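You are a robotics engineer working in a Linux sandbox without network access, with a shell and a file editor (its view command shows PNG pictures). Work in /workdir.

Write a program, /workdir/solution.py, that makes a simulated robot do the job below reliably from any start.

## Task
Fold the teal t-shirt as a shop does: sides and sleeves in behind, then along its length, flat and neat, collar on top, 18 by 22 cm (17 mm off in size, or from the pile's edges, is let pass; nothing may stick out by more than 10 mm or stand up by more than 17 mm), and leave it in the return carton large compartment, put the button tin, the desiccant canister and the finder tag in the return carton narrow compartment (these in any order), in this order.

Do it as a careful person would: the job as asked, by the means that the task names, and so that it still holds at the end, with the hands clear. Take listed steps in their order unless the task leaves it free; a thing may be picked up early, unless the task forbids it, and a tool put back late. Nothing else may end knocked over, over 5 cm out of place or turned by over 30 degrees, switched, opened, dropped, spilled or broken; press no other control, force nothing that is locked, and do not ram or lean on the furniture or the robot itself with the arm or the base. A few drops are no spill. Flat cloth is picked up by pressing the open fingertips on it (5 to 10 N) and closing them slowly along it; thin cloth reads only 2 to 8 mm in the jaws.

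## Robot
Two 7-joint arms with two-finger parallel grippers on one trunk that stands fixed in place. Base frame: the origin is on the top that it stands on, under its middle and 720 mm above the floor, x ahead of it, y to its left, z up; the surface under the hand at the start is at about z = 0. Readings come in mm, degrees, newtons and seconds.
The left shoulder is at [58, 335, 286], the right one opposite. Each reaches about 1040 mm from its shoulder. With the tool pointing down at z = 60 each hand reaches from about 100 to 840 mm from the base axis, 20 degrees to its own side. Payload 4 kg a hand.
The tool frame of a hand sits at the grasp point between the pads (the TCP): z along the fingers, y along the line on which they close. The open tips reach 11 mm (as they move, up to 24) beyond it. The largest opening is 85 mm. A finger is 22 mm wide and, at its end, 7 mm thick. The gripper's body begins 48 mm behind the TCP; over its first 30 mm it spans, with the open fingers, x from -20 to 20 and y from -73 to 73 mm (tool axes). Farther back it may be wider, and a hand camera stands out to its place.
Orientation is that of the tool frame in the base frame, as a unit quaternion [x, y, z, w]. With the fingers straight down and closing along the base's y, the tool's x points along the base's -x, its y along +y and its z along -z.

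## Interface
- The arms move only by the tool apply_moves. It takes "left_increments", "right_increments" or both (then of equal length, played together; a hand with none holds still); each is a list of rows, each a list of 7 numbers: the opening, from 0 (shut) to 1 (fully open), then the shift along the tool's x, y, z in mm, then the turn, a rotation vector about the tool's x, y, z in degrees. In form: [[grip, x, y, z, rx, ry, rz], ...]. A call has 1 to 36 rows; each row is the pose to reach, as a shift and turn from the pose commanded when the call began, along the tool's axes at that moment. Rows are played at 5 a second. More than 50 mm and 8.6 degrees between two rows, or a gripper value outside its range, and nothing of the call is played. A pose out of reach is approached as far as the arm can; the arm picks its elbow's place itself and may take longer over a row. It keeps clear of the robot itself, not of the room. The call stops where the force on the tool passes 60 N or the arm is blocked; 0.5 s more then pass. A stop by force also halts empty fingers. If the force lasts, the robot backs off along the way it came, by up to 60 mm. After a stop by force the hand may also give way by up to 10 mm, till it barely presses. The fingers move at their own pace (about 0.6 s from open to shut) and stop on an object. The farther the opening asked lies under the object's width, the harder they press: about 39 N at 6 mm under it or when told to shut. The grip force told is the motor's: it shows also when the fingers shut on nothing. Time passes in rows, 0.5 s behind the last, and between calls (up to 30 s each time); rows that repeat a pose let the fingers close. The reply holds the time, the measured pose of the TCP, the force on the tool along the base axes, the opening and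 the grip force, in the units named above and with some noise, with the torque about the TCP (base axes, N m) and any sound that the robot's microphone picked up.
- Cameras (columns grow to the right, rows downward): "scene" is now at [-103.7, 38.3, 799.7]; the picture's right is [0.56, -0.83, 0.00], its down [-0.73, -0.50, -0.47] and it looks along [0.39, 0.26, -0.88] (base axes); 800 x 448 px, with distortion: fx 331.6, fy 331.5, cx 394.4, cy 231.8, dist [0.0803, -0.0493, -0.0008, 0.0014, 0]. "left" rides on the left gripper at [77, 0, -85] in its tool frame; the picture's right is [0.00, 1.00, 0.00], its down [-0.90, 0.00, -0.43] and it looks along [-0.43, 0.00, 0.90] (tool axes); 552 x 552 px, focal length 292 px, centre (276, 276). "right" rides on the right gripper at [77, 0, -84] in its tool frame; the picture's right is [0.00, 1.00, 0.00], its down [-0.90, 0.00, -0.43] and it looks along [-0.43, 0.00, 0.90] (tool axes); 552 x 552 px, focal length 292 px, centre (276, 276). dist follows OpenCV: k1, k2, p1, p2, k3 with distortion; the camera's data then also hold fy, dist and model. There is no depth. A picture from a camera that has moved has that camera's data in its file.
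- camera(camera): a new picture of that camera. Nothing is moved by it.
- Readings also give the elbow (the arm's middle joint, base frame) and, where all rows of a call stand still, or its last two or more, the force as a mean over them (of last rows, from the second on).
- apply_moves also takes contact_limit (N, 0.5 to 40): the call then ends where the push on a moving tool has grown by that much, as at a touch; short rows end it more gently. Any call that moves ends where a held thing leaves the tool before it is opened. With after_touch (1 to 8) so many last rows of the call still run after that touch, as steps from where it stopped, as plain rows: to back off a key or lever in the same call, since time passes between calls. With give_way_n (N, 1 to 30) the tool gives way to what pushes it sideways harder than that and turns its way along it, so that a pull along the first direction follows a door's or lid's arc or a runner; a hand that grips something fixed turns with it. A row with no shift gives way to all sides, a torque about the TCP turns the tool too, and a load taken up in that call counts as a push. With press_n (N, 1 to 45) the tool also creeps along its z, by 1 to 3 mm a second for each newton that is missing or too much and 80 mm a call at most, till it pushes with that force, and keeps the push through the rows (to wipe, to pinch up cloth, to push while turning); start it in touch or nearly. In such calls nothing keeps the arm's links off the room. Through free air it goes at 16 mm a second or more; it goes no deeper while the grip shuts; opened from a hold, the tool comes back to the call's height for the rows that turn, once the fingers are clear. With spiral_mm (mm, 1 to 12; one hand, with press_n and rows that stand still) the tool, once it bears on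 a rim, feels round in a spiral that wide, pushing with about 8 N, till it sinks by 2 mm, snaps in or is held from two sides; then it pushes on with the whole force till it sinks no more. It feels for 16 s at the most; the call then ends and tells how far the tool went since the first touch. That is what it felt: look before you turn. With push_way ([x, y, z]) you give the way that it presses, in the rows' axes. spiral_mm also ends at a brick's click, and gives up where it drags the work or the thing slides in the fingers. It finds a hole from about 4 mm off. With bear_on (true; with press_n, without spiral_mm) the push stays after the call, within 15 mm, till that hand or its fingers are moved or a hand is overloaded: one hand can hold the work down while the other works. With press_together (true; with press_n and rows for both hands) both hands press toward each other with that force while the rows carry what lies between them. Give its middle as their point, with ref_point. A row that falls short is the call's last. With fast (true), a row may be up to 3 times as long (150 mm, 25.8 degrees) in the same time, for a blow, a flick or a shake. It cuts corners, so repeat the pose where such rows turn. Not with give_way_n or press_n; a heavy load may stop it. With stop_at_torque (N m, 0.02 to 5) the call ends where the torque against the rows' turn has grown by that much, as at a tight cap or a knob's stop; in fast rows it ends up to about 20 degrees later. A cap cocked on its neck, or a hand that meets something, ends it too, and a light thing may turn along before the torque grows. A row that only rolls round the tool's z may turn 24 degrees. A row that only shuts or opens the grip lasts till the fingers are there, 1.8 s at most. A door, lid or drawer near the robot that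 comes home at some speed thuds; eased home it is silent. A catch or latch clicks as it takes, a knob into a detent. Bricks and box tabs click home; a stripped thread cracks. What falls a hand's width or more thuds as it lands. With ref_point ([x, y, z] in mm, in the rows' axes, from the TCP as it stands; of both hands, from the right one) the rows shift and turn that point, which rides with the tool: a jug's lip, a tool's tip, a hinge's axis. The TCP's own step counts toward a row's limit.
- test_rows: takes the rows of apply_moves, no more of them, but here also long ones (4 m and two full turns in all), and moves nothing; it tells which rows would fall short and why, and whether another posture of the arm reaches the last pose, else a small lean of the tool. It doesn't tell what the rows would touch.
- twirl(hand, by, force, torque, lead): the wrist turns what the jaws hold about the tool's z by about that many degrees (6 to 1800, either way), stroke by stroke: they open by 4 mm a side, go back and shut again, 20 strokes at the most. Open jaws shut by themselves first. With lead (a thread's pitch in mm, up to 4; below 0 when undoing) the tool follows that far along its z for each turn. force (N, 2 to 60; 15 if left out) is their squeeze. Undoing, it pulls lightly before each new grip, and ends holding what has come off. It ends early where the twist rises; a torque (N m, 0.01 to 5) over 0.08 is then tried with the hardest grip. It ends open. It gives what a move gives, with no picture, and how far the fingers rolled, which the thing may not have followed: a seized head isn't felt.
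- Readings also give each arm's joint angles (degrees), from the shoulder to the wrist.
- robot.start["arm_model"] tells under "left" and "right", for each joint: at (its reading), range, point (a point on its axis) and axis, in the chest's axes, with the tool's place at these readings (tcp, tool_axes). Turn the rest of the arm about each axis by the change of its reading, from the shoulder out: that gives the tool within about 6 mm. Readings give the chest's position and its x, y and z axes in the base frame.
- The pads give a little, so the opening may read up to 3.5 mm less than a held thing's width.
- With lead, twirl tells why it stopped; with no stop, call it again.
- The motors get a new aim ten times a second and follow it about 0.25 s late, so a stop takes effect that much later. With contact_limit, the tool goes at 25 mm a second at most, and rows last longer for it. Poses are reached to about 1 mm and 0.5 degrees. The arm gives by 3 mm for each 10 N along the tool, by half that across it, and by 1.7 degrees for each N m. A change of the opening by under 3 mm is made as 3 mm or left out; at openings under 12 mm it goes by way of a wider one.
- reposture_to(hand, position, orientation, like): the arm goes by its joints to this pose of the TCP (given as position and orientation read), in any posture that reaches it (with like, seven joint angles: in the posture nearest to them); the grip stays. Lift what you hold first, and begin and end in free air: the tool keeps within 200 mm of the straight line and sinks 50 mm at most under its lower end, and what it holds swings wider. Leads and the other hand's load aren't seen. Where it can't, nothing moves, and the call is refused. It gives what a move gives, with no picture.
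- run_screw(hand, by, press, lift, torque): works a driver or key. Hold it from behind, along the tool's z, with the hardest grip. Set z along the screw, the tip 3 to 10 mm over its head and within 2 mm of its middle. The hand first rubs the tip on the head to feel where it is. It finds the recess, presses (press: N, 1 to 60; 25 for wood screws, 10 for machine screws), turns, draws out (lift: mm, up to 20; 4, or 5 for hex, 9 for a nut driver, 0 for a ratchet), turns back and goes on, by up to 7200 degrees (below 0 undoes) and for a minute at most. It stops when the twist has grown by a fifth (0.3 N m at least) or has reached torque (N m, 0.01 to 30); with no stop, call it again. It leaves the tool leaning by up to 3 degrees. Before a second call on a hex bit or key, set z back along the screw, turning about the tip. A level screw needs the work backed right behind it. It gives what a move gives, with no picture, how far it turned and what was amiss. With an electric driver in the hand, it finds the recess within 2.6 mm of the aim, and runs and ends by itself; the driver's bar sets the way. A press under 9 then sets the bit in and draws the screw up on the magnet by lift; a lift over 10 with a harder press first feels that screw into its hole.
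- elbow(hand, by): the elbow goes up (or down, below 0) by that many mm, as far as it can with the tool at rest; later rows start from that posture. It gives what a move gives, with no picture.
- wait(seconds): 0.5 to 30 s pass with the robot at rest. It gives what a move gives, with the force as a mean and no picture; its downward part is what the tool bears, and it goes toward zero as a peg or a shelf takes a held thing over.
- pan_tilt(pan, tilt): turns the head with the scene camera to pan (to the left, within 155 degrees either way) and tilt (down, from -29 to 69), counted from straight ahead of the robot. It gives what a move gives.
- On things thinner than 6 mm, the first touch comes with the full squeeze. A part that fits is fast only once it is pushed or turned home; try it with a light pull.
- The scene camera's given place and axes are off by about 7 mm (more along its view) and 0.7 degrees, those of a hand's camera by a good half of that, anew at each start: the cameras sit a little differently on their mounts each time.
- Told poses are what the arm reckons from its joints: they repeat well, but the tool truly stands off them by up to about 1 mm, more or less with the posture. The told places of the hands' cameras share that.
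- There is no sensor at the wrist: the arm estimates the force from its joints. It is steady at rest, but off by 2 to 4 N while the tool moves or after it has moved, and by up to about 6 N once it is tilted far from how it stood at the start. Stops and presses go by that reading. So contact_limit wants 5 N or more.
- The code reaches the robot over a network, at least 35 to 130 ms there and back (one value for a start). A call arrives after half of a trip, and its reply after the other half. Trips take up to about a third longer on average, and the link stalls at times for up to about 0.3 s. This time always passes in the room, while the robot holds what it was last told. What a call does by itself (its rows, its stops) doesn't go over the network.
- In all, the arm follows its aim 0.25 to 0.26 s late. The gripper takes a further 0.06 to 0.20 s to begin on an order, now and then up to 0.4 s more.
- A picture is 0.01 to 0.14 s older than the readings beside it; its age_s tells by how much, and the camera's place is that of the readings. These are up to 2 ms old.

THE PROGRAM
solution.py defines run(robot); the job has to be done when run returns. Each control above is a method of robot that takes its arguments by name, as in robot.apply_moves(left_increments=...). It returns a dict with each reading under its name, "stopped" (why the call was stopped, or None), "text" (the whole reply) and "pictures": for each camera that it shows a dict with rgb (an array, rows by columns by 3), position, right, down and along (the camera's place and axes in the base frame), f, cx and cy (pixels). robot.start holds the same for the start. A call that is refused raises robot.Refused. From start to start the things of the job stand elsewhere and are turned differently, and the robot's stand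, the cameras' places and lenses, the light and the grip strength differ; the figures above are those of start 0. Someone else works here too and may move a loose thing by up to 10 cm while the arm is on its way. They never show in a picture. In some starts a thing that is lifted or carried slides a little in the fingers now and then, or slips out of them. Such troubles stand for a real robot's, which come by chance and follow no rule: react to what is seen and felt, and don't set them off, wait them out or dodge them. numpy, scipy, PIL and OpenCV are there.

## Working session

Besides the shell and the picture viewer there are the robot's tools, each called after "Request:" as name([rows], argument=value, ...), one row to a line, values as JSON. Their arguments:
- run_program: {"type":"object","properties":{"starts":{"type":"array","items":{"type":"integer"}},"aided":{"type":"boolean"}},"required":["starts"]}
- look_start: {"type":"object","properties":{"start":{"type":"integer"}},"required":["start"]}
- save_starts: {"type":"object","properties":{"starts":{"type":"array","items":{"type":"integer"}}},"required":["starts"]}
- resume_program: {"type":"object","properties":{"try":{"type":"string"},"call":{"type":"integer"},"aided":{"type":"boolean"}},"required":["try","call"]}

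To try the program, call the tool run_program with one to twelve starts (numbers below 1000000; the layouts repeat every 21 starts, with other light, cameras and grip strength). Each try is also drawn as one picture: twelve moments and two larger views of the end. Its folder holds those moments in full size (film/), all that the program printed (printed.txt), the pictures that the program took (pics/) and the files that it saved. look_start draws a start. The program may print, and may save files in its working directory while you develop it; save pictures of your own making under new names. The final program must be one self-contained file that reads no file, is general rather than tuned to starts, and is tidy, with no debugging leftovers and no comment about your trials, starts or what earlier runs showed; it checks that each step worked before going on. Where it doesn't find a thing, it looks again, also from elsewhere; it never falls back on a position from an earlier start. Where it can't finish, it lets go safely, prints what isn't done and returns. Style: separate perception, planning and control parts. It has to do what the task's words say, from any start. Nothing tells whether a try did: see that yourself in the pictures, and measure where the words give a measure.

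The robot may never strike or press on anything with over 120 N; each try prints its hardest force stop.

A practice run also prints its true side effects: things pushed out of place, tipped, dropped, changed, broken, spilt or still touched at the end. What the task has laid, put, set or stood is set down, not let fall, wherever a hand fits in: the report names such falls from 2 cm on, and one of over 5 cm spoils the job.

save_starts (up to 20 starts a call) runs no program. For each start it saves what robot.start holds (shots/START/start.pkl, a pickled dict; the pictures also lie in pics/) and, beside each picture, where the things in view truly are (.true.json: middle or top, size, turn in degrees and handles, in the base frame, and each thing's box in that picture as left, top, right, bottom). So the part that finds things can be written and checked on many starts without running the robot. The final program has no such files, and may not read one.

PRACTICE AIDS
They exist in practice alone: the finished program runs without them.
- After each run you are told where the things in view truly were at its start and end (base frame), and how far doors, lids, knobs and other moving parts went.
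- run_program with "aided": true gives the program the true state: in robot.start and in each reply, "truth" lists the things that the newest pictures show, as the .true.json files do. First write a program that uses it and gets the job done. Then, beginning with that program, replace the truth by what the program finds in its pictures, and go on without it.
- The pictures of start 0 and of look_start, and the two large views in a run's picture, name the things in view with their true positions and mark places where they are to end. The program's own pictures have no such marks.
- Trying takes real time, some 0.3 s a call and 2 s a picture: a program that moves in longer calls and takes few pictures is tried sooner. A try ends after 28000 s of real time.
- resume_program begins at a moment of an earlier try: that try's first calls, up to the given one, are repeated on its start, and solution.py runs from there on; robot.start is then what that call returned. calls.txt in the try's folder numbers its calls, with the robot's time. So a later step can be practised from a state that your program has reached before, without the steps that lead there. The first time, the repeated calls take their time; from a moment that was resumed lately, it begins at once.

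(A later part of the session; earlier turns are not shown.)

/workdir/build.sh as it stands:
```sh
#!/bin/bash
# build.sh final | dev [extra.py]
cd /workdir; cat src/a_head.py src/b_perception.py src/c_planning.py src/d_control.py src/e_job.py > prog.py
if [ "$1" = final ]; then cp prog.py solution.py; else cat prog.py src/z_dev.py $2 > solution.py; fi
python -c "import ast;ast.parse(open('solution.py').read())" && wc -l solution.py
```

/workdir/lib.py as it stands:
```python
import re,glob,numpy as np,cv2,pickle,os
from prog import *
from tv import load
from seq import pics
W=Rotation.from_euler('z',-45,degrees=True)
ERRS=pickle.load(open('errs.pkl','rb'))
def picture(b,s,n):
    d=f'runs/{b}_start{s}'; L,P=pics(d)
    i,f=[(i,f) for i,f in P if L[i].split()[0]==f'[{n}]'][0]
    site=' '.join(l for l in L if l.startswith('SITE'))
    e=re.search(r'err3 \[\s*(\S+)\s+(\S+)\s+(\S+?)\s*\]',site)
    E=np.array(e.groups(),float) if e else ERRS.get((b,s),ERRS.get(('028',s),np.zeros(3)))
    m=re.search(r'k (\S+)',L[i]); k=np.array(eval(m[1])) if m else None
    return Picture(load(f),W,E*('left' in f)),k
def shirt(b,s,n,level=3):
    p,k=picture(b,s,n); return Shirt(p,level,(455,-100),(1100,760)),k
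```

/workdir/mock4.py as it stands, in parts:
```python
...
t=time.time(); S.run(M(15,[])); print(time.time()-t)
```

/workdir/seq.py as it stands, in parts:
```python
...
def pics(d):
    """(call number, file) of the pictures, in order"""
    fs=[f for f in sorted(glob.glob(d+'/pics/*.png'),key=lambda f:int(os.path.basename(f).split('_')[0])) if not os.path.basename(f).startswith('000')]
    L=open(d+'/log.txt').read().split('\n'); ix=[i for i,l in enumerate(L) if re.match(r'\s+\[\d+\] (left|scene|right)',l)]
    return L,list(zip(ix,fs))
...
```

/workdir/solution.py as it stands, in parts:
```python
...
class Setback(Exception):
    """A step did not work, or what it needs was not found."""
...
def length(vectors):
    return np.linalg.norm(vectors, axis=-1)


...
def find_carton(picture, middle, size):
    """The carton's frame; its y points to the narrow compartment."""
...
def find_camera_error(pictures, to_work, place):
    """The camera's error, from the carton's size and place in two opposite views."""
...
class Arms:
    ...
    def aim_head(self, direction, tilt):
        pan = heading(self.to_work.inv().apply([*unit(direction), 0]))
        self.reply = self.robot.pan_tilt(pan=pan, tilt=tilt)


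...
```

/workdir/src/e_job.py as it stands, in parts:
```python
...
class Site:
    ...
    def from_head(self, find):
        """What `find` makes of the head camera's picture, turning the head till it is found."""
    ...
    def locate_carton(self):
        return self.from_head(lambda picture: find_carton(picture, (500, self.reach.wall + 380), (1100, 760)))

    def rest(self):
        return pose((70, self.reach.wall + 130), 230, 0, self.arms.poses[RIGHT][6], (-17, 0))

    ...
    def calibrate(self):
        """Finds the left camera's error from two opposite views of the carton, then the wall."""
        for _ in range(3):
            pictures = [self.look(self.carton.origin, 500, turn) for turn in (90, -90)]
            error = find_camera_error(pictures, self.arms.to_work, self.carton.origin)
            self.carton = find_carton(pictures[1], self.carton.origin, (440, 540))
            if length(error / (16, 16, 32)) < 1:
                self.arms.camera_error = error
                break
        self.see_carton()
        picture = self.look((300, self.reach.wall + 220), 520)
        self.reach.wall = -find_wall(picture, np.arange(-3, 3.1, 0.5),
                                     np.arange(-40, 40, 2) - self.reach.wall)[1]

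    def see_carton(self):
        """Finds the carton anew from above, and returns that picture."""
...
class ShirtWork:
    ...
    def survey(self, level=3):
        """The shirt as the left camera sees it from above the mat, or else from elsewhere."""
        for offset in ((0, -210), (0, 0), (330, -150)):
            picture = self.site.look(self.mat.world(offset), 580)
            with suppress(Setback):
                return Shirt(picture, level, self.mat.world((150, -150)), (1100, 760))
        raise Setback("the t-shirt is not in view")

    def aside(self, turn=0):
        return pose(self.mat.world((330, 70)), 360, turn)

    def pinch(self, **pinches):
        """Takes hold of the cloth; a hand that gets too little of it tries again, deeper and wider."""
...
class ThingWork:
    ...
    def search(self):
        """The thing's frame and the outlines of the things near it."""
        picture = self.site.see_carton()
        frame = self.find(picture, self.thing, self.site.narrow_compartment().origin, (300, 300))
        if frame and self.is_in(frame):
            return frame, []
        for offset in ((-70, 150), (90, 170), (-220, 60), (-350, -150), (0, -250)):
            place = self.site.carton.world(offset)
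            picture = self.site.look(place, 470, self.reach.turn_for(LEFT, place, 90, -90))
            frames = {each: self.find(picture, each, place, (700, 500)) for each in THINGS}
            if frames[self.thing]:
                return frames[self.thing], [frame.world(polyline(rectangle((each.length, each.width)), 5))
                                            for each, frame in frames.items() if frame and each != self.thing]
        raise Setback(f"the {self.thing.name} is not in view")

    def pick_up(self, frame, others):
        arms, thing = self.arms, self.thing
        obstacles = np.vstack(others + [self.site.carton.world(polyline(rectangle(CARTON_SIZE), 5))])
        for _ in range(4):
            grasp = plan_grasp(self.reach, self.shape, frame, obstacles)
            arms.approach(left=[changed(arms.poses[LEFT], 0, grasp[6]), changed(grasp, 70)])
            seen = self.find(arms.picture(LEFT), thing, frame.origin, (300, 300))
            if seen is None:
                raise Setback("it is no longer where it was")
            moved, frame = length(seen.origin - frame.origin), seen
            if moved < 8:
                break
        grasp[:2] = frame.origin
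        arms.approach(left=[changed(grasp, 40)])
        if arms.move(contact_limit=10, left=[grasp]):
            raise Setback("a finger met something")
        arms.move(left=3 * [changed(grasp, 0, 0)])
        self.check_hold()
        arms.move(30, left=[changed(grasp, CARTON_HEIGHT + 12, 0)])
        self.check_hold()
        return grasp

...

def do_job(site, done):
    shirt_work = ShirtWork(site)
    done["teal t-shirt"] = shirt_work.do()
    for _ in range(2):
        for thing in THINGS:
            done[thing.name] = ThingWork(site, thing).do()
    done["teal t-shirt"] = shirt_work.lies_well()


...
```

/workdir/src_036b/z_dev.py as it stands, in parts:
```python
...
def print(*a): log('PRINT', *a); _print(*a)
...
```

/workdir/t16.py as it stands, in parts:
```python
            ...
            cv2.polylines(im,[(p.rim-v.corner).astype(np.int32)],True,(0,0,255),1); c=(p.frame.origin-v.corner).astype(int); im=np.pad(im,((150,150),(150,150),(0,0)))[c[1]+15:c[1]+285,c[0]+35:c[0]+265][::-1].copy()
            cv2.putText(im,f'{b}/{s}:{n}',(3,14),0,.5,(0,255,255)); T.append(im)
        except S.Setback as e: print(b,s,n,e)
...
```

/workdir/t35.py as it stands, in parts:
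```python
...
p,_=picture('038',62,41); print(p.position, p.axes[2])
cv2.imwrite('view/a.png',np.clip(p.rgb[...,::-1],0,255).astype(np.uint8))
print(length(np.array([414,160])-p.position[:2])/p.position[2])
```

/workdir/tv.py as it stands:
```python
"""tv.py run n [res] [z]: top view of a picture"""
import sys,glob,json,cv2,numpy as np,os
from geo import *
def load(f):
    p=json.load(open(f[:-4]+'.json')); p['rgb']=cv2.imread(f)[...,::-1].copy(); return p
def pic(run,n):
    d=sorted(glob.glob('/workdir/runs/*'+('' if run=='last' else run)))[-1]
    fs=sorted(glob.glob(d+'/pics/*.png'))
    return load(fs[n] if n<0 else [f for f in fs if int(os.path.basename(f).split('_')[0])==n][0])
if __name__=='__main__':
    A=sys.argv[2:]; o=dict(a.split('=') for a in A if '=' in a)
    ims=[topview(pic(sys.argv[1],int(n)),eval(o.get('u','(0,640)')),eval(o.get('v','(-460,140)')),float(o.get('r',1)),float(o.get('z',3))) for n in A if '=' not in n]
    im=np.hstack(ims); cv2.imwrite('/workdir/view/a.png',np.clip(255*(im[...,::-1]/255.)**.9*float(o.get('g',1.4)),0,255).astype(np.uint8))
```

```bash
cd /workdir && cat > t36.py <<'EOF'
import sys
from lib import *
T=[]
for b,s,n in eval(sys.argv[1]):
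    p,_=picture(b,s,n); im=np.clip(p.rgb[...,::-1]*1.3,0,255).astype(np.uint8).copy()
    L,P=pics(f'runs/{b}_start{s}'); i=[i for i,f in P if L[i].split()[0]==f'[{n}]'][0]
    print(b,s,n,p.position.round(),L[i-1][:90],'\n   ',L[i+1][:90])
    cv2.putText(im,f'{b}/{s}:{n}',(3,20),0,.7,(0,255,255),2); T.append(cv2.resize(im,(420,420)))
while len(T)%4: T.append(0*T[0])
cv2.imwrite('view/a.png',np.vstack([np.hstack(T[i:i+4]) for i in range(0,len(T),4)]))
EOF
rm -f view/a.png; python t36.py "[('035',34,159),('037',55,127),('036',42,128),('036',47,152),('036',44,347),('036',37,478),('036',37,491),('035',25,151)]"
```

```text
035 34 159 [581. 185. 165.] [158 2070 t=332.6] pick_up<dev 13 L[479,187,78] t-0 l[-12,0] w59.3 F[2,0,1] | R[67,-309,23 
    [160 2072 t=333.4] pick_up<dev 1 L[477,186,48] t-0 l[-12,0] w59.3 F[1,1,2] | R[67,-309,230
037 55 127 [576. 183. 160.] [126 1751 t=272.5] pick_up<do_job 13 L[480,185,77] t1 l[-12,0] w58.8 F[0,2,0] | R[76,-309, 
    [128 1753 t=273.3] pick_up<do_job 1 L[480,185,48] t1 l[-12,0] w58.8 F[-1,0,1] | R[76,-309,
036 42 128 [544. 111. 155.] [127 1650 t=280.7] pick_up<do_job 11 L[451,138,77] t-16 l[-15,3] w58.9 F[0,1,1] | R[65,-31 
    [129 1654 t=282.3] pick_up<do_job 3 L[465,132,78] t-31 l[-12,6] w58.9 F[-2,0,0] | R[65,-31
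036 47 152 [800. -67. 187.] [151 1743 t=307.4] pick_up<do_job 10 L[742,-22,82] t-40 l[0,0] w48.0 F[-1,1,1] | R[73,-316 
    PRINT desiccant canister: it is no longer where it was
036 44 347 [719. -30. 194.] [346 3722 t=759.9] pick_up<do_job 9 L[669,33,82] t-51 l[0,0] w55.9 F[-1,-3,0] | R[67,-313, 
    PRINT desiccant canister: it is no longer where it was
036 37 478 [674.  -6. 190.] [477 5746 t=1130.8] pick_up<do_job 6 L[610,36,82] t-34 l[0,0] w48.4 F[1,0,1] | R[78,-310,2 
    [479 5750 t=1133.0] pick_up<do_job 3 L[619,116,82] t-47 l[0,0] w48.4 F[1,-1,0] | R[78,-310
036 37 491 [702.  62. 188.] [490 5947 t=1152.7] pick_up<do_job 8 L[709,138,82] t-97 l[0,0] w56.4 F[0,-2,0] | R[78,-310 
    [492 5955 t=1154.3] pick_up<do_job 4 L[615,114,82] t-89 l[0,0] w50.4 F[-1,0,0] | R[78,-310
035 25 151 [718. 149. 181.] [150 1971 t=299.9] pick_up<dev 8 L[664,202,82] t-45 l[0,0] w48.9 F[0,-2,0] | R[69,-312,230 
    [152 1973 t=300.7] pick_up<dev 1 L[662,202,52] t-45 l[0,0] w48.9 F[0,0,0] | R[69,-312,230]
```

View /workdir/view/a.png

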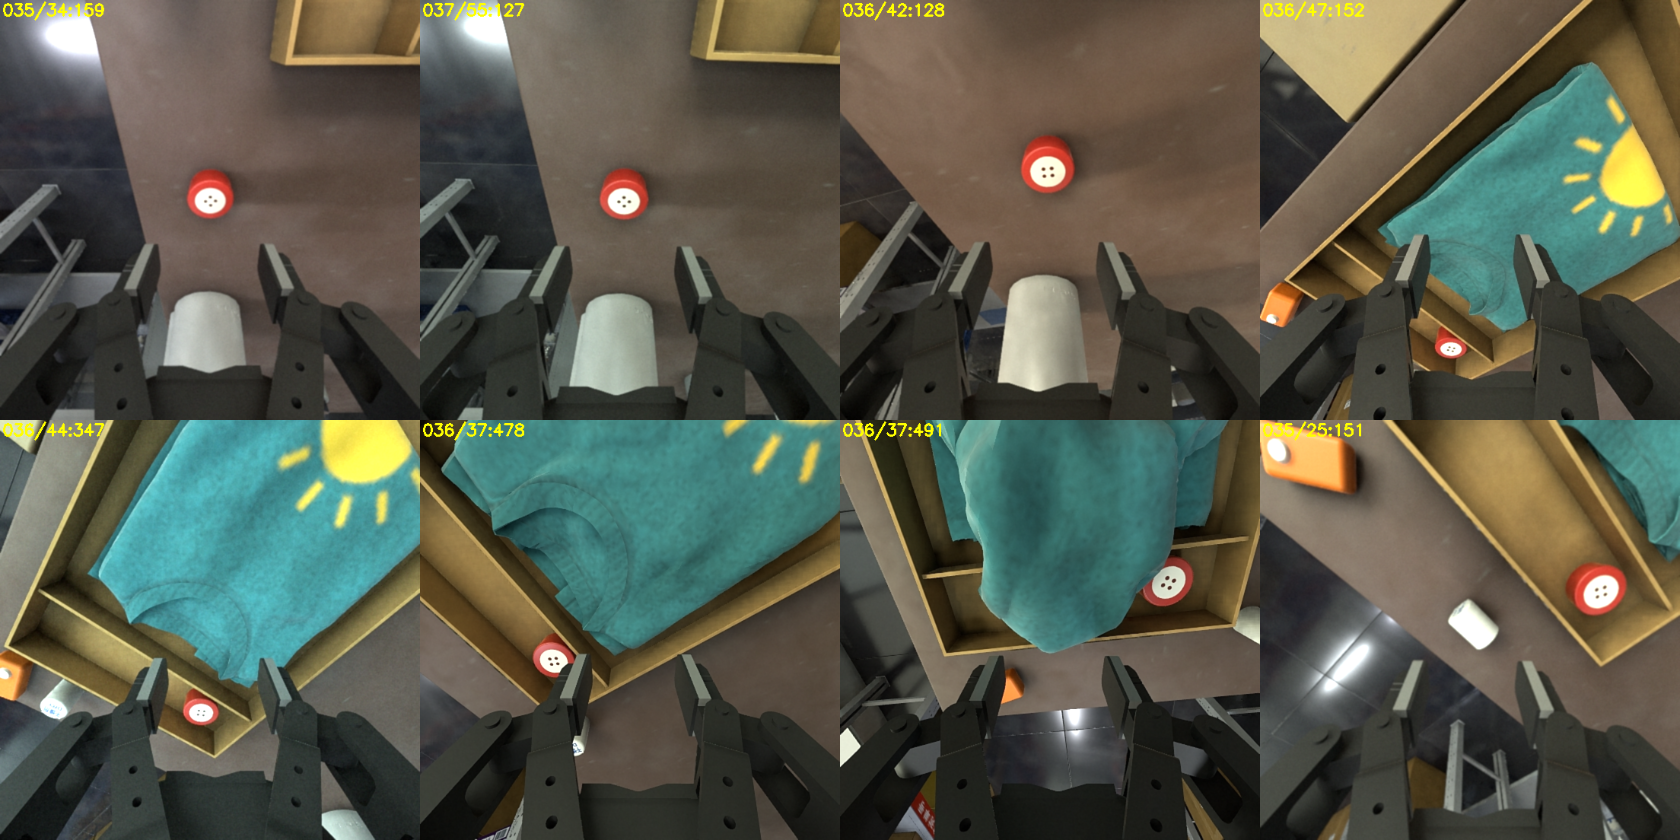

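Request:
run_program(starts=[62,70,64,65,66,67,68,69,71,72,73,74], aided=true)

```text
start 62: the program ran to its end; ended at 101 s after 64 calls; force stops 0; side effects: none; picture: runs/039_start62/film.png
truly, at the start (base frame, mm): return carton large compartment top [518.0, 451.0, 4.0], turned -135.0 degrees; teal t-shirt middle [165.0, 149.0, 26.0], its own corners (two of the hem, then the upper outer ends) [[157.0, 132.0, 1.0], [217.0, 161.0, 1.0], [255.0, 179.0, 5.0], [85.0, 90.0, 1.0]], the middle of its top edge [280.0, 139.0, 1.0], 24% lying open; button tin middle [180.0, 406.0, 10.0], turned 117.0 degrees; return carton narrow compartment top [402.0, 567.0, 4.0], turned -135.0 degrees; desiccant canister middle [222.0, 499.0, 17.0], turned 153.0 degrees; finder tag middle [401.0, 713.0, 11.0], turned 132.0 degrees
truly, at the end (base frame, mm): return carton large compartment top [518.0, 451.0, 4.0], turned -135.0 degrees; teal t-shirt middle [165.0, 149.0, 26.0], its own corners (two of the hem, then the upper outer ends) [[157.0, 132.0, 1.0], [217.0, 161.0, 1.0], [255.0, 179.0, 5.0], [85.0, 90.0, 1.0]], the middle of its top edge [280.0, 139.0, 1.0], 24% lying open; button tin middle [355.0, 518.0, 14.0], turned 57.0 degrees; return carton narrow compartment top [402.0, 567.0, 4.0], turned -135.0 degrees; desiccant canister middle [452.0, 615.0, 21.0], turned -117.0 degrees; finder tag middle [407.0, 566.0, 15.0], turned 135.0 degrees; return carton middle [496.0, 473.0, 18.0], turned -135.0 degrees
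[True, True, True, True, True, True]

start 70: the program ran to its end; ended at 153 s after 91 calls; force stops 0; side effects: none; picture: runs/039_start70/film.png
truly, at the start (base frame, mm): return carton large compartment top [447.0, 380.0, 4.0], turned -135.0 degrees; teal t-shirt middle [144.0, 123.0, 26.0], its own corners (two of the hem, then the upper outer ends) [[142.0, 104.0, 1.0], [189.0, 151.0, 1.0], [219.0, 181.0, 5.0], [89.0, 40.0, 1.0]], the middle of its top edge [255.0, 151.0, 1.0], 24% lying open; button tin middle [169.0, 479.0, 10.0], turned 78.0 degrees; return carton narrow compartment top [332.0, 496.0, 4.0], turned -135.0 degrees; desiccant canister middle [248.0, 532.0, 17.0], turned 8.0 degrees; finder tag middle [340.0, 614.0, 11.0], turned 57.0 degrees
truly, at the end (base frame, mm): return carton large compartment top [447.0, 380.0, 4.0], turned -135.0 degrees; teal t-shirt middle [144.0, 123.0, 26.0], its own corners (two of the hem, then the upper outer ends) [[142.0, 104.0, 1.0], [189.0, 151.0, 1.0], [219.0, 181.0, 5.0], [89.0, 40.0, 1.0]], the middle of its top edge [255.0, 151.0, 1.0], 24% lying open; button tin middle [287.0, 446.0, 14.0], turned 166.0 degrees; return carton narrow compartment top [332.0, 496.0, 4.0], turned -135.0 degrees; desiccant canister middle [383.0, 543.0, 21.0], turned -37.0 degrees; finder tag middle [335.0, 496.0, 15.0], turned 134.0 degrees; return carton middle [426.0, 402.0, 18.0], turned -135.0 degrees
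truly, parts that move: power unit switch turns from -14 (shut) to 14 (open) degrees: -14 at the start, -14 to -14 on the way, -14 at the end
[True, True, True, True, True, True]

start 64: the program ran to its end; ended at 143 s after 86 calls; force stops 0; side effects: none; picture: runs/039_start64/film.png
truly, at the start (base frame, mm): return carton large compartment top [518.0, 451.0, 4.0], turned -135.0 degrees; teal t-shirt middle [219.0, 157.0, 26.0], its own corners (two of the hem, then the upper outer ends) [[216.0, 138.0, 1.0], [267.0, 181.0, 1.0], [300.0, 208.0, 5.0], [156.0, 80.0, 1.0]], the middle of its top edge [333.0, 174.0, 1.0], 24% lying open; button tin middle [224.0, 462.0, 10.0], turned -16.0 degrees; return carton narrow compartment top [402.0, 567.0, 4.0], turned -135.0 degrees; desiccant canister middle [258.0, 539.0, 17.0], turned 75.0 degrees; finder tag middle [378.0, 688.0, 11.0], turned -171.0 degrees
truly, at the end (base frame, mm): return carton large compartment top [518.0, 451.0, 4.0], turned -135.0 degrees; teal t-shirt middle [219.0, 157.0, 26.0], its own corners (two of the hem, then the upper outer ends) [[216.0, 138.0, 1.0], [267.0, 181.0, 1.0], [300.0, 208.0, 5.0], [156.0, 80.0, 1.0]], the middle of its top edge [333.0, 174.0, 1.0], 24% lying open; button tin middle [356.0, 518.0, 14.0], turned -91.0 degrees; return carton narrow compartment top [402.0, 567.0, 4.0], turned -135.0 degrees; desiccant canister middle [454.0, 614.0, 21.0], turned 29.0 degrees; finder tag middle [407.0, 566.0, 15.0], turned -45.0 degrees; return carton middle [496.0, 473.0, 18.0], turned -135.0 degrees
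[True, True, True, True, True, True]

start 65: the program ran to its end; ended at 98 s after 62 calls; force stops 0; side effects: none; picture: runs/039_start65/film.png
truly, at the start (base frame, mm): return carton large compartment top [518.0, 451.0, 4.0], turned -135.0 degrees; teal t-shirt middle [181.0, 120.0, 26.0], its own corners (two of the hem, then the upper outer ends) [[183.0, 102.0, 1.0], [221.0, 156.0, 1.0], [245.0, 191.0, 5.0], [141.0, 30.0, 1.0]], the middle of its top edge [286.0, 168.0, 1.0], 24% lying open; button tin middle [271.0, 557.0, 10.0], turned -47.0 degrees; return carton narrow compartment top [402.0, 566.0, 4.0], turned -135.0 degrees; desiccant canister middle [386.0, 659.0, 17.0], turned 51.0 degrees; finder tag middle [414.0, 710.0, 11.0], turned -126.0 degrees; return carton middle [496.0, 472.0, 18.0], turned -135.0 degrees
truly, at the end (base frame, mm): return carton large compartment top [518.0, 451.0, 4.0], turned -135.0 degrees; teal t-shirt middle [181.0, 120.0, 26.0], its own corners (two of the hem, then the upper outer ends) [[183.0, 102.0, 1.0], [221.0, 156.0, 1.0], [245.0, 191.0, 5.0], [141.0, 30.0, 1.0]], the middle of its top edge [286.0, 168.0, 1.0], 24% lying open; button tin middle [353.0, 523.0, 14.0], turned -92.0 degrees; return carton narrow compartment top [402.0, 566.0, 4.0], turned -135.0 degrees; desiccant canister middle [451.0, 618.0, 21.0], turned -9.0 degrees; finder tag middle [406.0, 568.0, 15.0], turned -45.0 degrees; return carton middle [496.0, 472.0, 18.0], turned -135.0 degrees
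[True, True, True, True, True, True]

start 66: the program ran to its end; ended at 83 s after 62 calls; force stops 0; side effects: none; picture: runs/039_start66/film.png
truly, at the start (base frame, mm): return carton large compartment top [518.0, 451.0, 4.0], turned -135.0 degrees; teal t-shirt middle [173.0, 160.0, 26.0], its own corners (two of the hem, then the upper outer ends) [[175.0, 141.0, 1.0], [212.0, 197.0, 1.0], [235.0, 232.0, 5.0], [135.0, 68.0, 1.0]], the middle of its top edge [277.0, 210.0, 1.0], 24% lying open; button tin middle [286.0, 427.0, 10.0], turned -46.0 degrees; return carton narrow compartment top [402.0, 567.0, 4.0], turned -135.0 degrees; desiccant canister middle [271.0, 532.0, 17.0], turned -151.0 degrees; finder tag middle [427.0, 702.0, 11.0], turned 90.0 degrees; return carton middle [496.0, 473.0, 18.0], turned -135.0 degrees
truly, at the end (base frame, mm): return carton large compartment top [518.0, 451.0, 4.0], turned -135.0 degrees; teal t-shirt middle [173.0, 160.0, 26.0], its own corners (two of the hem, then the upper outer ends) [[175.0, 141.0, 1.0], [212.0, 197.0, 1.0], [235.0, 232.0, 5.0], [135.0, 68.0, 1.0]], the middle of its top edge [277.0, 210.0, 1.0], 24% lying open; button tin middle [357.0, 519.0, 14.0], turned -91.0 degrees; return carton narrow compartment top [402.0, 567.0, 4.0], turned -135.0 degrees; desiccant canister middle [453.0, 616.0, 21.0], turned 164.0 degrees; finder tag middle [407.0, 569.0, 15.0], turned 135.0 degrees; return carton middle [496.0, 473.0, 18.0], turned -135.0 degrees
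[True, True, True, True, True, True]

start 67: the program ran to its end; ended at 161 s after 106 calls; force stops 0; side effects: none; picture: runs/039_start67/film.png
truly, at the start (base frame, mm): return carton large compartment top [518.0, 451.0, 4.0], turned -135.0 degrees; teal t-shirt middle [135.0, 116.0, 26.0], its own corners (two of the hem, then the upper outer ends) [[139.0, 97.0, 1.0], [171.0, 156.0, 1.0], [192.0, 192.0, 5.0], [104.0, 22.0, 1.0]], the middle of its top edge [235.0, 173.0, 1.0], 24% lying open; button tin middle [230.0, 425.0, 10.0], turned -98.0 degrees; return carton narrow compartment top [402.0, 567.0, 4.0], turned -135.0 degrees; desiccant canister middle [288.0, 590.0, 17.0], turned -158.0 degrees; finder tag middle [438.0, 716.0, 11.0], turned -11.0 degrees; return carton middle [496.0, 473.0, 18.0], turned -135.0 degrees
truly, at the end (base frame, mm): return carton large compartment top [518.0, 451.0, 4.0], turned -135.0 degrees; teal t-shirt middle [135.0, 116.0, 26.0], its own corners (two of the hem, then the upper outer ends) [[139.0, 97.0, 1.0], [171.0, 156.0, 1.0], [192.0, 192.0, 5.0], [104.0, 22.0, 1.0]], the middle of its top edge [235.0, 173.0, 1.0], 24% lying open; button tin middle [358.0, 514.0, 14.0], turned 2.0 degrees; return carton narrow compartment top [402.0, 567.0, 4.0], turned -135.0 degrees; desiccant canister middle [444.0, 620.0, 17.0], turned 135.0 degrees; finder tag middle [406.0, 564.0, 15.0], turned -44.0 degrees; return carton middle [496.0, 473.0, 18.0], turned -135.0 degrees
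button tin: it is not in the fingers
desiccant canister: stopped in row 6 (left hand): the held thing left the tool; the commanded pose is now the measured one
[True, True, True, True, True, True]

start 68: the program ran to its end; ended at 103 s after 65 calls; force stops 0; side effects: none; picture: runs/039_start68/film.png
truly, at the start (base frame, mm): return carton large compartment top [518.0, 451.0, 4.0], turned -135.0 degrees; teal t-shirt middle [221.0, 153.0, 26.0], its own corners (two of the hem, then the upper outer ends) [[213.0, 136.0, 1.0], [273.0, 164.0, 1.0], [311.0, 183.0, 5.0], [141.0, 94.0, 1.0]], the middle of its top edge [336.0, 142.0, 1.0], 24% lying open; button tin middle [236.0, 480.0, 10.0], turned -165.0 degrees; return carton narrow compartment top [402.0, 567.0, 4.0], turned -135.0 degrees; desiccant canister middle [254.0, 564.0, 17.0], turned -132.0 degrees; finder tag middle [394.0, 708.0, 11.0], turned 61.0 degrees
truly, at the end (base frame, mm): return carton large compartment top [518.0, 451.0, 4.0], turned -135.0 degrees; teal t-shirt middle [221.0, 153.0, 26.0], its own corners (two of the hem, then the upper outer ends) [[213.0, 136.0, 1.0], [273.0, 164.0, 1.0], [311.0, 183.0, 5.0], [141.0, 94.0, 1.0]], the middle of its top edge [336.0, 142.0, 1.0], 24% lying open; button tin middle [357.0, 517.0, 14.0], turned 106.0 degrees; return carton narrow compartment top [402.0, 567.0, 4.0], turned -135.0 degrees; desiccant canister middle [454.0, 612.0, 21.0], turned -178.0 degrees; finder tag middle [403.0, 568.0, 15.0], turned 135.0 degrees; return carton middle [496.0, 473.0, 18.0], turned -135.0 degrees
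[True, True, True, True, True, True]

start 69: the program ran to its end; ended at 130 s after 87 calls; force stops 0; side effects: none; picture: runs/039_start69/film.png
truly, at the start (base frame, mm): return carton large compartment top [518.0, 451.0, 4.0], turned -135.0 degrees; teal t-shirt middle [221.0, 209.0, 26.0], its own corners (two of the hem, then the upper outer ends) [[223.0, 191.0, 1.0], [261.0, 246.0, 1.0], [284.0, 281.0, 5.0], [182.0, 118.0, 1.0]], the middle of its top edge [326.0, 258.0, 1.0], 24% lying open; button tin middle [284.0, 584.0, 10.0], turned 64.0 degrees; return carton narrow compartment top [402.0, 566.0, 4.0], turned -135.0 degrees; desiccant canister middle [368.0, 623.0, 17.0], turned -152.0 degrees; finder tag middle [400.0, 687.0, 11.0], turned -67.0 degrees
truly, at the end (base frame, mm): return carton large compartment top [518.0, 451.0, 4.0], turned -135.0 degrees; teal t-shirt middle [221.0, 209.0, 26.0], its own corners (two of the hem, then the upper outer ends) [[223.0, 191.0, 1.0], [261.0, 246.0, 1.0], [284.0, 281.0, 5.0], [182.0, 118.0, 1.0]], the middle of its top edge [326.0, 258.0, 1.0], 24% lying open; button tin middle [356.0, 517.0, 14.0], turned 18.0 degrees; return carton narrow compartment top [402.0, 566.0, 4.0], turned -135.0 degrees; desiccant canister middle [452.0, 614.0, 21.0], turned -147.0 degrees; finder tag middle [408.0, 565.0, 15.0], turned -45.0 degrees; return carton middle [496.0, 472.0, 18.0], turned -135.0 degrees
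desiccant canister: it is not in the fingers
[True, True, True, True, True, True]

start 71: the program ran to its end; ended at 102 s after 64 calls; force stops 0; side effects: none; picture: runs/039_start71/film.png
truly, at the start (base frame, mm): return carton large compartment top [518.0, 451.0, 4.0], turned -135.0 degrees; teal t-shirt middle [162.0, 138.0, 26.0], its own corners (two of the hem, then the upper outer ends) [[164.0, 120.0, 1.0], [201.0, 176.0, 1.0], [223.0, 211.0, 5.0], [125.0, 46.0, 1.0]], the middle of its top edge [265.0, 189.0, 1.0], 24% lying open; button tin middle [199.0, 445.0, 10.0], turned 42.0 degrees; return carton narrow compartment top [402.0, 566.0, 4.0], turned -135.0 degrees; desiccant canister middle [356.0, 660.0, 17.0], turned 83.0 degrees; finder tag middle [406.0, 685.0, 11.0], turned 41.0 degrees; return carton middle [496.0, 472.0, 18.0], turned -135.0 degrees
truly, at the end (base frame, mm): return carton large compartment top [518.0, 451.0, 4.0], turned -135.0 degrees; teal t-shirt middle [162.0, 138.0, 26.0], its own corners (two of the hem, then the upper outer ends) [[164.0, 120.0, 1.0], [201.0, 176.0, 1.0], [223.0, 211.0, 5.0], [125.0, 46.0, 1.0]], the middle of its top edge [265.0, 189.0, 1.0], 24% lying open; button tin middle [352.0, 522.0, 14.0], turned -33.0 degrees; return carton narrow compartment top [402.0, 566.0, 4.0], turned -135.0 degrees; desiccant canister middle [451.0, 616.0, 21.0], turned 35.0 degrees; finder tag middle [404.0, 569.0, 15.0], turned -46.0 degrees; return carton middle [496.0, 472.0, 18.0], turned -135.0 degrees
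[True, True, True, True, True, True]

start 72: the program ran to its end; ended at 88 s after 64 calls; force stops 0; side effects: none; picture: runs/039_start72/film.png
truly, at the start (base frame, mm): return carton large compartment top [518.0, 451.0, 4.0], turned -135.0 degrees; teal t-shirt middle [218.0, 227.0, 26.0], its own corners (two of the hem, then the upper outer ends) [[219.0, 209.0, 1.0], [261.0, 260.0, 1.0], [287.0, 293.0, 5.0], [171.0, 140.0, 1.0]], the middle of its top edge [327.0, 267.0, 1.0], 24% lying open; button tin middle [224.0, 490.0, 10.0], turned -41.0 degrees; return carton narrow compartment top [402.0, 567.0, 4.0], turned -135.0 degrees; desiccant canister middle [291.0, 594.0, 17.0], turned 165.0 degrees; finder tag middle [399.0, 714.0, 11.0], turned -52.0 degrees; return carton middle [496.0, 473.0, 18.0], turned -135.0 degrees
truly, at the end (base frame, mm): return carton large compartment top [518.0, 451.0, 4.0], turned -135.0 degrees; teal t-shirt middle [218.0, 227.0, 26.0], its own corners (two of the hem, then the upper outer ends) [[219.0, 209.0, 1.0], [261.0, 260.0, 1.0], [287.0, 293.0, 5.0], [171.0, 140.0, 1.0]], the middle of its top edge [327.0, 267.0, 1.0], 24% lying open; button tin middle [354.0, 520.0, 14.0], turned -87.0 degrees; return carton narrow compartment top [402.0, 567.0, 4.0], turned -135.0 degrees; desiccant canister middle [451.0, 616.0, 21.0], turned 119.0 degrees; finder tag middle [404.0, 569.0, 15.0], turned -45.0 degrees; return carton middle [496.0, 473.0, 18.0], turned -135.0 degrees
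[True, True, True, True, True, True]

start 73: the program ran to its end; ended at 90 s after 64 calls; force stops 0; side effects: none; picture: runs/039_start73/film.png
truly, at the start (base frame, mm): return carton large compartment top [518.0, 451.0, 4.0], turned -135.0 degrees; teal t-shirt middle [199.0, 129.0, 26.0], its own corners (two of the hem, then the upper outer ends) [[202.0, 110.0, 1.0], [235.0, 168.0, 1.0], [256.0, 205.0, 5.0], [167.0, 35.0, 1.0]], the middle of its top edge [299.0, 185.0, 1.0], 24% lying open; button tin middle [246.0, 443.0, 10.0], turned -29.0 degrees; return carton narrow compartment top [402.0, 567.0, 4.0], turned -135.0 degrees; desiccant canister middle [252.0, 525.0, 17.0], turned -61.0 degrees; finder tag middle [419.0, 700.0, 11.0], turned -47.0 degrees
truly, at the end (base frame, mm): return carton large compartment top [518.0, 451.0, 4.0], turned -135.0 degrees; teal t-shirt middle [199.0, 129.0, 26.0], its own corners (two of the hem, then the upper outer ends) [[202.0, 110.0, 1.0], [235.0, 168.0, 1.0], [256.0, 205.0, 5.0], [167.0, 35.0, 1.0]], the middle of its top edge [299.0, 185.0, 1.0], 24% lying open; button tin middle [356.0, 519.0, 14.0], turned -73.0 degrees; return carton narrow compartment top [402.0, 567.0, 4.0], turned -135.0 degrees; desiccant canister middle [453.0, 616.0, 21.0], turned -106.0 degrees; finder tag middle [404.0, 569.0, 15.0], turned -46.0 degrees; return carton middle [496.0, 473.0, 18.0], turned -135.0 degrees
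[True, True, True, True, True, True]

start 74: the program ran to its end; ended at 96 s after 64 calls; force stops 0; side effects: none; picture: runs/039_start74/film.png
truly, at the start (base frame, mm): return carton large compartment top [518.0, 451.0, 4.0], turned -135.0 degrees; teal t-shirt middle [176.0, 159.0, 26.0], its own corners (two of the hem, then the upper outer ends) [[180.0, 140.0, 1.0], [211.0, 199.0, 1.0], [231.0, 237.0, 5.0], [147.0, 64.0, 1.0]], the middle of its top edge [274.0, 218.0, 1.0], 24% lying open; button tin middle [214.0, 514.0, 10.0], turned -49.0 degrees; return carton narrow compartment top [402.0, 567.0, 4.0], turned -135.0 degrees; desiccant canister middle [289.0, 559.0, 17.0], turned -44.0 degrees; finder tag middle [426.0, 701.0, 11.0], turned 155.0 degrees; return carton middle [496.0, 473.0, 18.0], turned -135.0 degrees
truly, at the end (base frame, mm): return carton large compartment top [518.0, 451.0, 4.0], turned -135.0 degrees; teal t-shirt middle [176.0, 159.0, 26.0], its own corners (two of the hem, then the upper outer ends) [[180.0, 140.0, 1.0], [211.0, 199.0, 1.0], [231.0, 237.0, 5.0], [147.0, 64.0, 1.0]], the middle of its top edge [274.0, 218.0, 1.0], 24% lying open; button tin middle [356.0, 520.0, 14.0], turned -139.0 degrees; return carton narrow compartment top [402.0, 567.0, 4.0], turned -135.0 degrees; desiccant canister middle [453.0, 614.0, 21.0], turned -89.0 degrees; finder tag middle [405.0, 569.0, 15.0], turned 135.0 degrees; return carton middle [496.0, 473.0, 18.0], turned -135.0 degrees
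[True, True, True, True, True, True]
```

```bash
cd /workdir && python - <<'EOF'
def sub(p, pairs):
    s=open(p).read()
    for a,b in pairs:
        assert s.count(a)==1,(p,a,s.count(a))
        s=s.replace(a,b)
    open(p,'w').write(s)
sub('src/e_job.py',[
('''            error = find_camera_error(pictures, self.arms.to_work, self.carton.origin)
            self.carton = find_carton(pictures[1], self.carton.origin, (440, 540))
            if length(error / (16, 16, 32)) < 1:
                self.arms.camera_error = error
                break
        self.see_carton()
''','''            with suppress(Setback):
                error = find_camera_error(pictures, self.arms.to_work, self.carton.origin)
                if length(error / (16, 16, 32)) < 1:
                    self.arms.camera_error = error
            self.see_carton()
            if self.arms.camera_error.any():
                break
'''),
('''        raise Setback(f"the {self.thing.name} is not in view")
''','''        raise Setback("it is not in view")
'''),
('''    def pick_up(self, frame, others):
''','''    def pick_up(self, frame, others):
        """Takes the thing after a close look, as it may have been moved; returns the grasp."""
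'''),
('''def do_job(site, done):
''','''def do_job(site, done):
    """The shirt first, then the small things; a second round sees that all is still in place."""
''')])
EOF
./build.sh final; timeout 500 python mock4.py 2>&1 | tail -3; awk 'length>110 {print FNR": "length}' solution.py; python - <<'EOF'
import ast,re
src=open('/workdir/solution.py').read(); t=ast.parse(src)
names=[n.name for n in ast.walk(t) if isinstance(n,(ast.FunctionDef,ast.ClassDef))]+[x.id for n in t.body if isinstance(n,ast.Assign) for x in ast.walk(n.targets[0]) if isinstance(x,ast.Name)]
print([n for n in set(names) if len(re.findall(r'\b'+n+r'\b',src))<2])
EOF
grep -n "#" solution.py; cp -r src src_040
```

```text
1377 solution.py
    if e>max(slack,2): S.log('   STRAIN',hand,np.round(p),round(e))
                       ^^^^^
AttributeError: module 'solution' has no attribute 'log'
[]
17:# Half of the flat shirt's outline, from the middle of the hem; the collar lies toward -y.
25:DIVIDER, LARGE_MIDDLE, NARROW_MIDDLE = 102.0, -30.5, 133.0  # along the carton, from its middle
38:# ------------------------------------------------------------------------------------- geometry
89:# ----------------------------------------------------------------------------------- perception
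271:    # The thing's sides show toward the camera, and lengthen the patch that way.
394:# ------------------------------------------------------------------------------------- planning
395:# A pose is the array (u, v, z, turn, lean u, lean v, grip): the point between the fingertips, the
396:# heading of the hand's camera side, the fingers' lean from straight down, and the opening (0 to 1).
549:            # With a straight wrist the elbow can swing out, and here the wall is next to it.
765:# -------------------------------------------------------------------------------------- control
767:UPPER_ARM_ROLL = {LEFT: 0, RIGHT: 22}  # the third joint at rest
915:# ------------------------------------------------------------------------------------------ job
933:        self.room = min(near_side - self.mat.origin[0] - 178, 50)  # between the mat and the carton
1284:                # From now on, allow for its having fallen on its side.
```

```bash
cd /workdir && ./build.sh dev x4.py && timeout 500 python mock4.py 2>&1 | tail -3; ./build.sh final; sed -n 915,1010p solution.py
```

```text
1443 solution.py
t-shirt: pile of 170 by 215 mm, 5 mm stick out
not done: button tin, desiccant canister, finder tag
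26.552629709243774
1377 solution.py
# ------------------------------------------------------------------------------------------ job

ROUNDS, SPREADING_STEPS = 6, 90
FIRM_PINCH = 1.3


class Site:
    """The robot at its counter: the wall, the carton, and the mat where the shirt is folded."""

    def __init__(self, robot):
        angle, distance = self.locate_wall(robot)
        to_work = Rotation.from_euler("z", -angle, degrees=True)
        self.reach = Reach(robot.start, to_work, -distance)
        self.arms = Arms(robot, to_work, self.reach)
        self.carton = self.locate_carton()
        self.calibrate()
        near_side = self.carton.world(rectangle(CARTON_SIZE))[:, 0].min()
        self.mat = Frame((min(305, near_side - 203), self.reach.wall + 496), 0)
        self.room = min(near_side - self.mat.origin[0] - 178, 50)  # between the mat and the carton

    @staticmethod
    def locate_wall(robot):
        reply = robot.start
        for pan in (20, -20, 60, None):
            try:
                return find_wall(Picture(reply["pictures"]["scene"], Rotation.identity()),
                                 np.arange(-90, 90, 0.5), np.arange(250.0, 750, 6))
            except Setback:
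                if pan is None:
                    raise
                robot.pan_tilt(pan=pan, tilt=55)
                reply = robot.camera(camera="scene")

    def from_head(self, find):
        """What `find` makes of the head camera's picture, turning the head till it is found."""
        for direction, tilt in ((-20, 58), (15, 55), (-50, 60), (-20, 68)):
            self.arms.aim_head(direction, tilt)
            try:
                return find(self.arms.picture("scene"))
            except Setback as setback:
                missing = setback
        raise missing

    def locate_carton(self):
        return self.from_head(lambda picture: find_carton(picture, (500, self.reach.wall + 380), (1100, 760)))

    def rest(self):
        return pose((70, self.reach.wall + 130), 230, 0, self.arms.poses[RIGHT][6], (-17, 0))

    def look(self, place, height, turn=-90):
        """The left camera's picture from above a place, with the right hand out of the way."""
        self.arms.move(48, left=[view_pose(place, height, turn)], right=[self.rest()])
        self.arms.unwind()
        return self.arms.picture(LEFT)

    def calibrate(self):
        """Finds the left camera's error from two opposite views of the carton, then the wall."""
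        for _ in range(3):
            pictures = [self.look(self.carton.origin, 500, turn) for turn in (90, -90)]
            with suppress(Setback):
                error = find_camera_error(pictures, self.arms.to_work, self.carton.origin)
                if length(error / (16, 16, 32)) < 1:
                    self.arms.camera_error = error
            self.see_carton()
            if self.arms.camera_error.any():
                break
        picture = self.look((300, self.reach.wall + 220), 520)
        self.reach.wall = -find_wall(picture, np.arange(-3, 3.1, 0.5),
                                     np.arange(-40, 40, 2) - self.reach.wall)[1]

    def see_carton(self):
        """Finds the carton anew from above, and returns that picture."""
        try:
            picture = self.look(self.carton.origin, 480)
            self.carton = find_carton(picture, self.carton.origin, (520, 620))
        except Setback:
            place = self.locate_carton().origin
            picture = self.look(place, 500)
            self.carton = find_carton(picture, place, (520, 620))
        return picture

    def large_compartment(self):
        """The large compartment's frame, its y away from the wall."""
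        return Frame(self.carton.world((0, LARGE_MIDDLE)), wrapped(self.carton.angle, 180))

    def narrow_compartment(self):
        return Frame(self.carton.world((0, NARROW_MIDDLE)), self.carton.angle)


class ShirtWork:
    """Spreads the shirt face down with its collar to the wall, folds it and lays it in the carton."""

    def __init__(self, site):
        self.site, self.arms, self.reach, self.mat = site, site.arms, site.reach, site.mat
        self.hints, self.pulls, self.steps_left = [], 0, SPREADING_STEPS
```

```bash
cd /workdir && python - <<'EOF'
s=open('src/e_job.py').read()
assert s.count('from_head')==2
a=s.index('    def from_head(self, find):'); b=s.index('    def rest(self):')
s=s[:a]+'''    def locate_carton(self):
        """The carton's frame as the head camera sees it, turning the head till it is found."""
        for direction, tilt in ((-20, 58), (15, 55), (-50, 60), (-20, 68)):
            self.arms.aim_head(direction, tilt)
            with suppress(Setback):
                return find_carton(self.arms.picture("scene"), (500, self.reach.wall + 380), (1100, 760))
        raise Setback("the return carton is not in view")

'''+s[b:]
open('src/e_job.py','w').write(s)
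EOF
./build.sh dev x4.py && timeout 500 python mock4.py 2>&1 | tail -2; ./build.sh final; rm -rf src_040; cp -r src src_040; md5sum solution.py
```

```text
1438 solution.py
not done: button tin, desiccant canister, finder tag
28.552651166915894
1372 solution.py
1e6096366db3e94f21cb9efe4564ba90  solution.py
```

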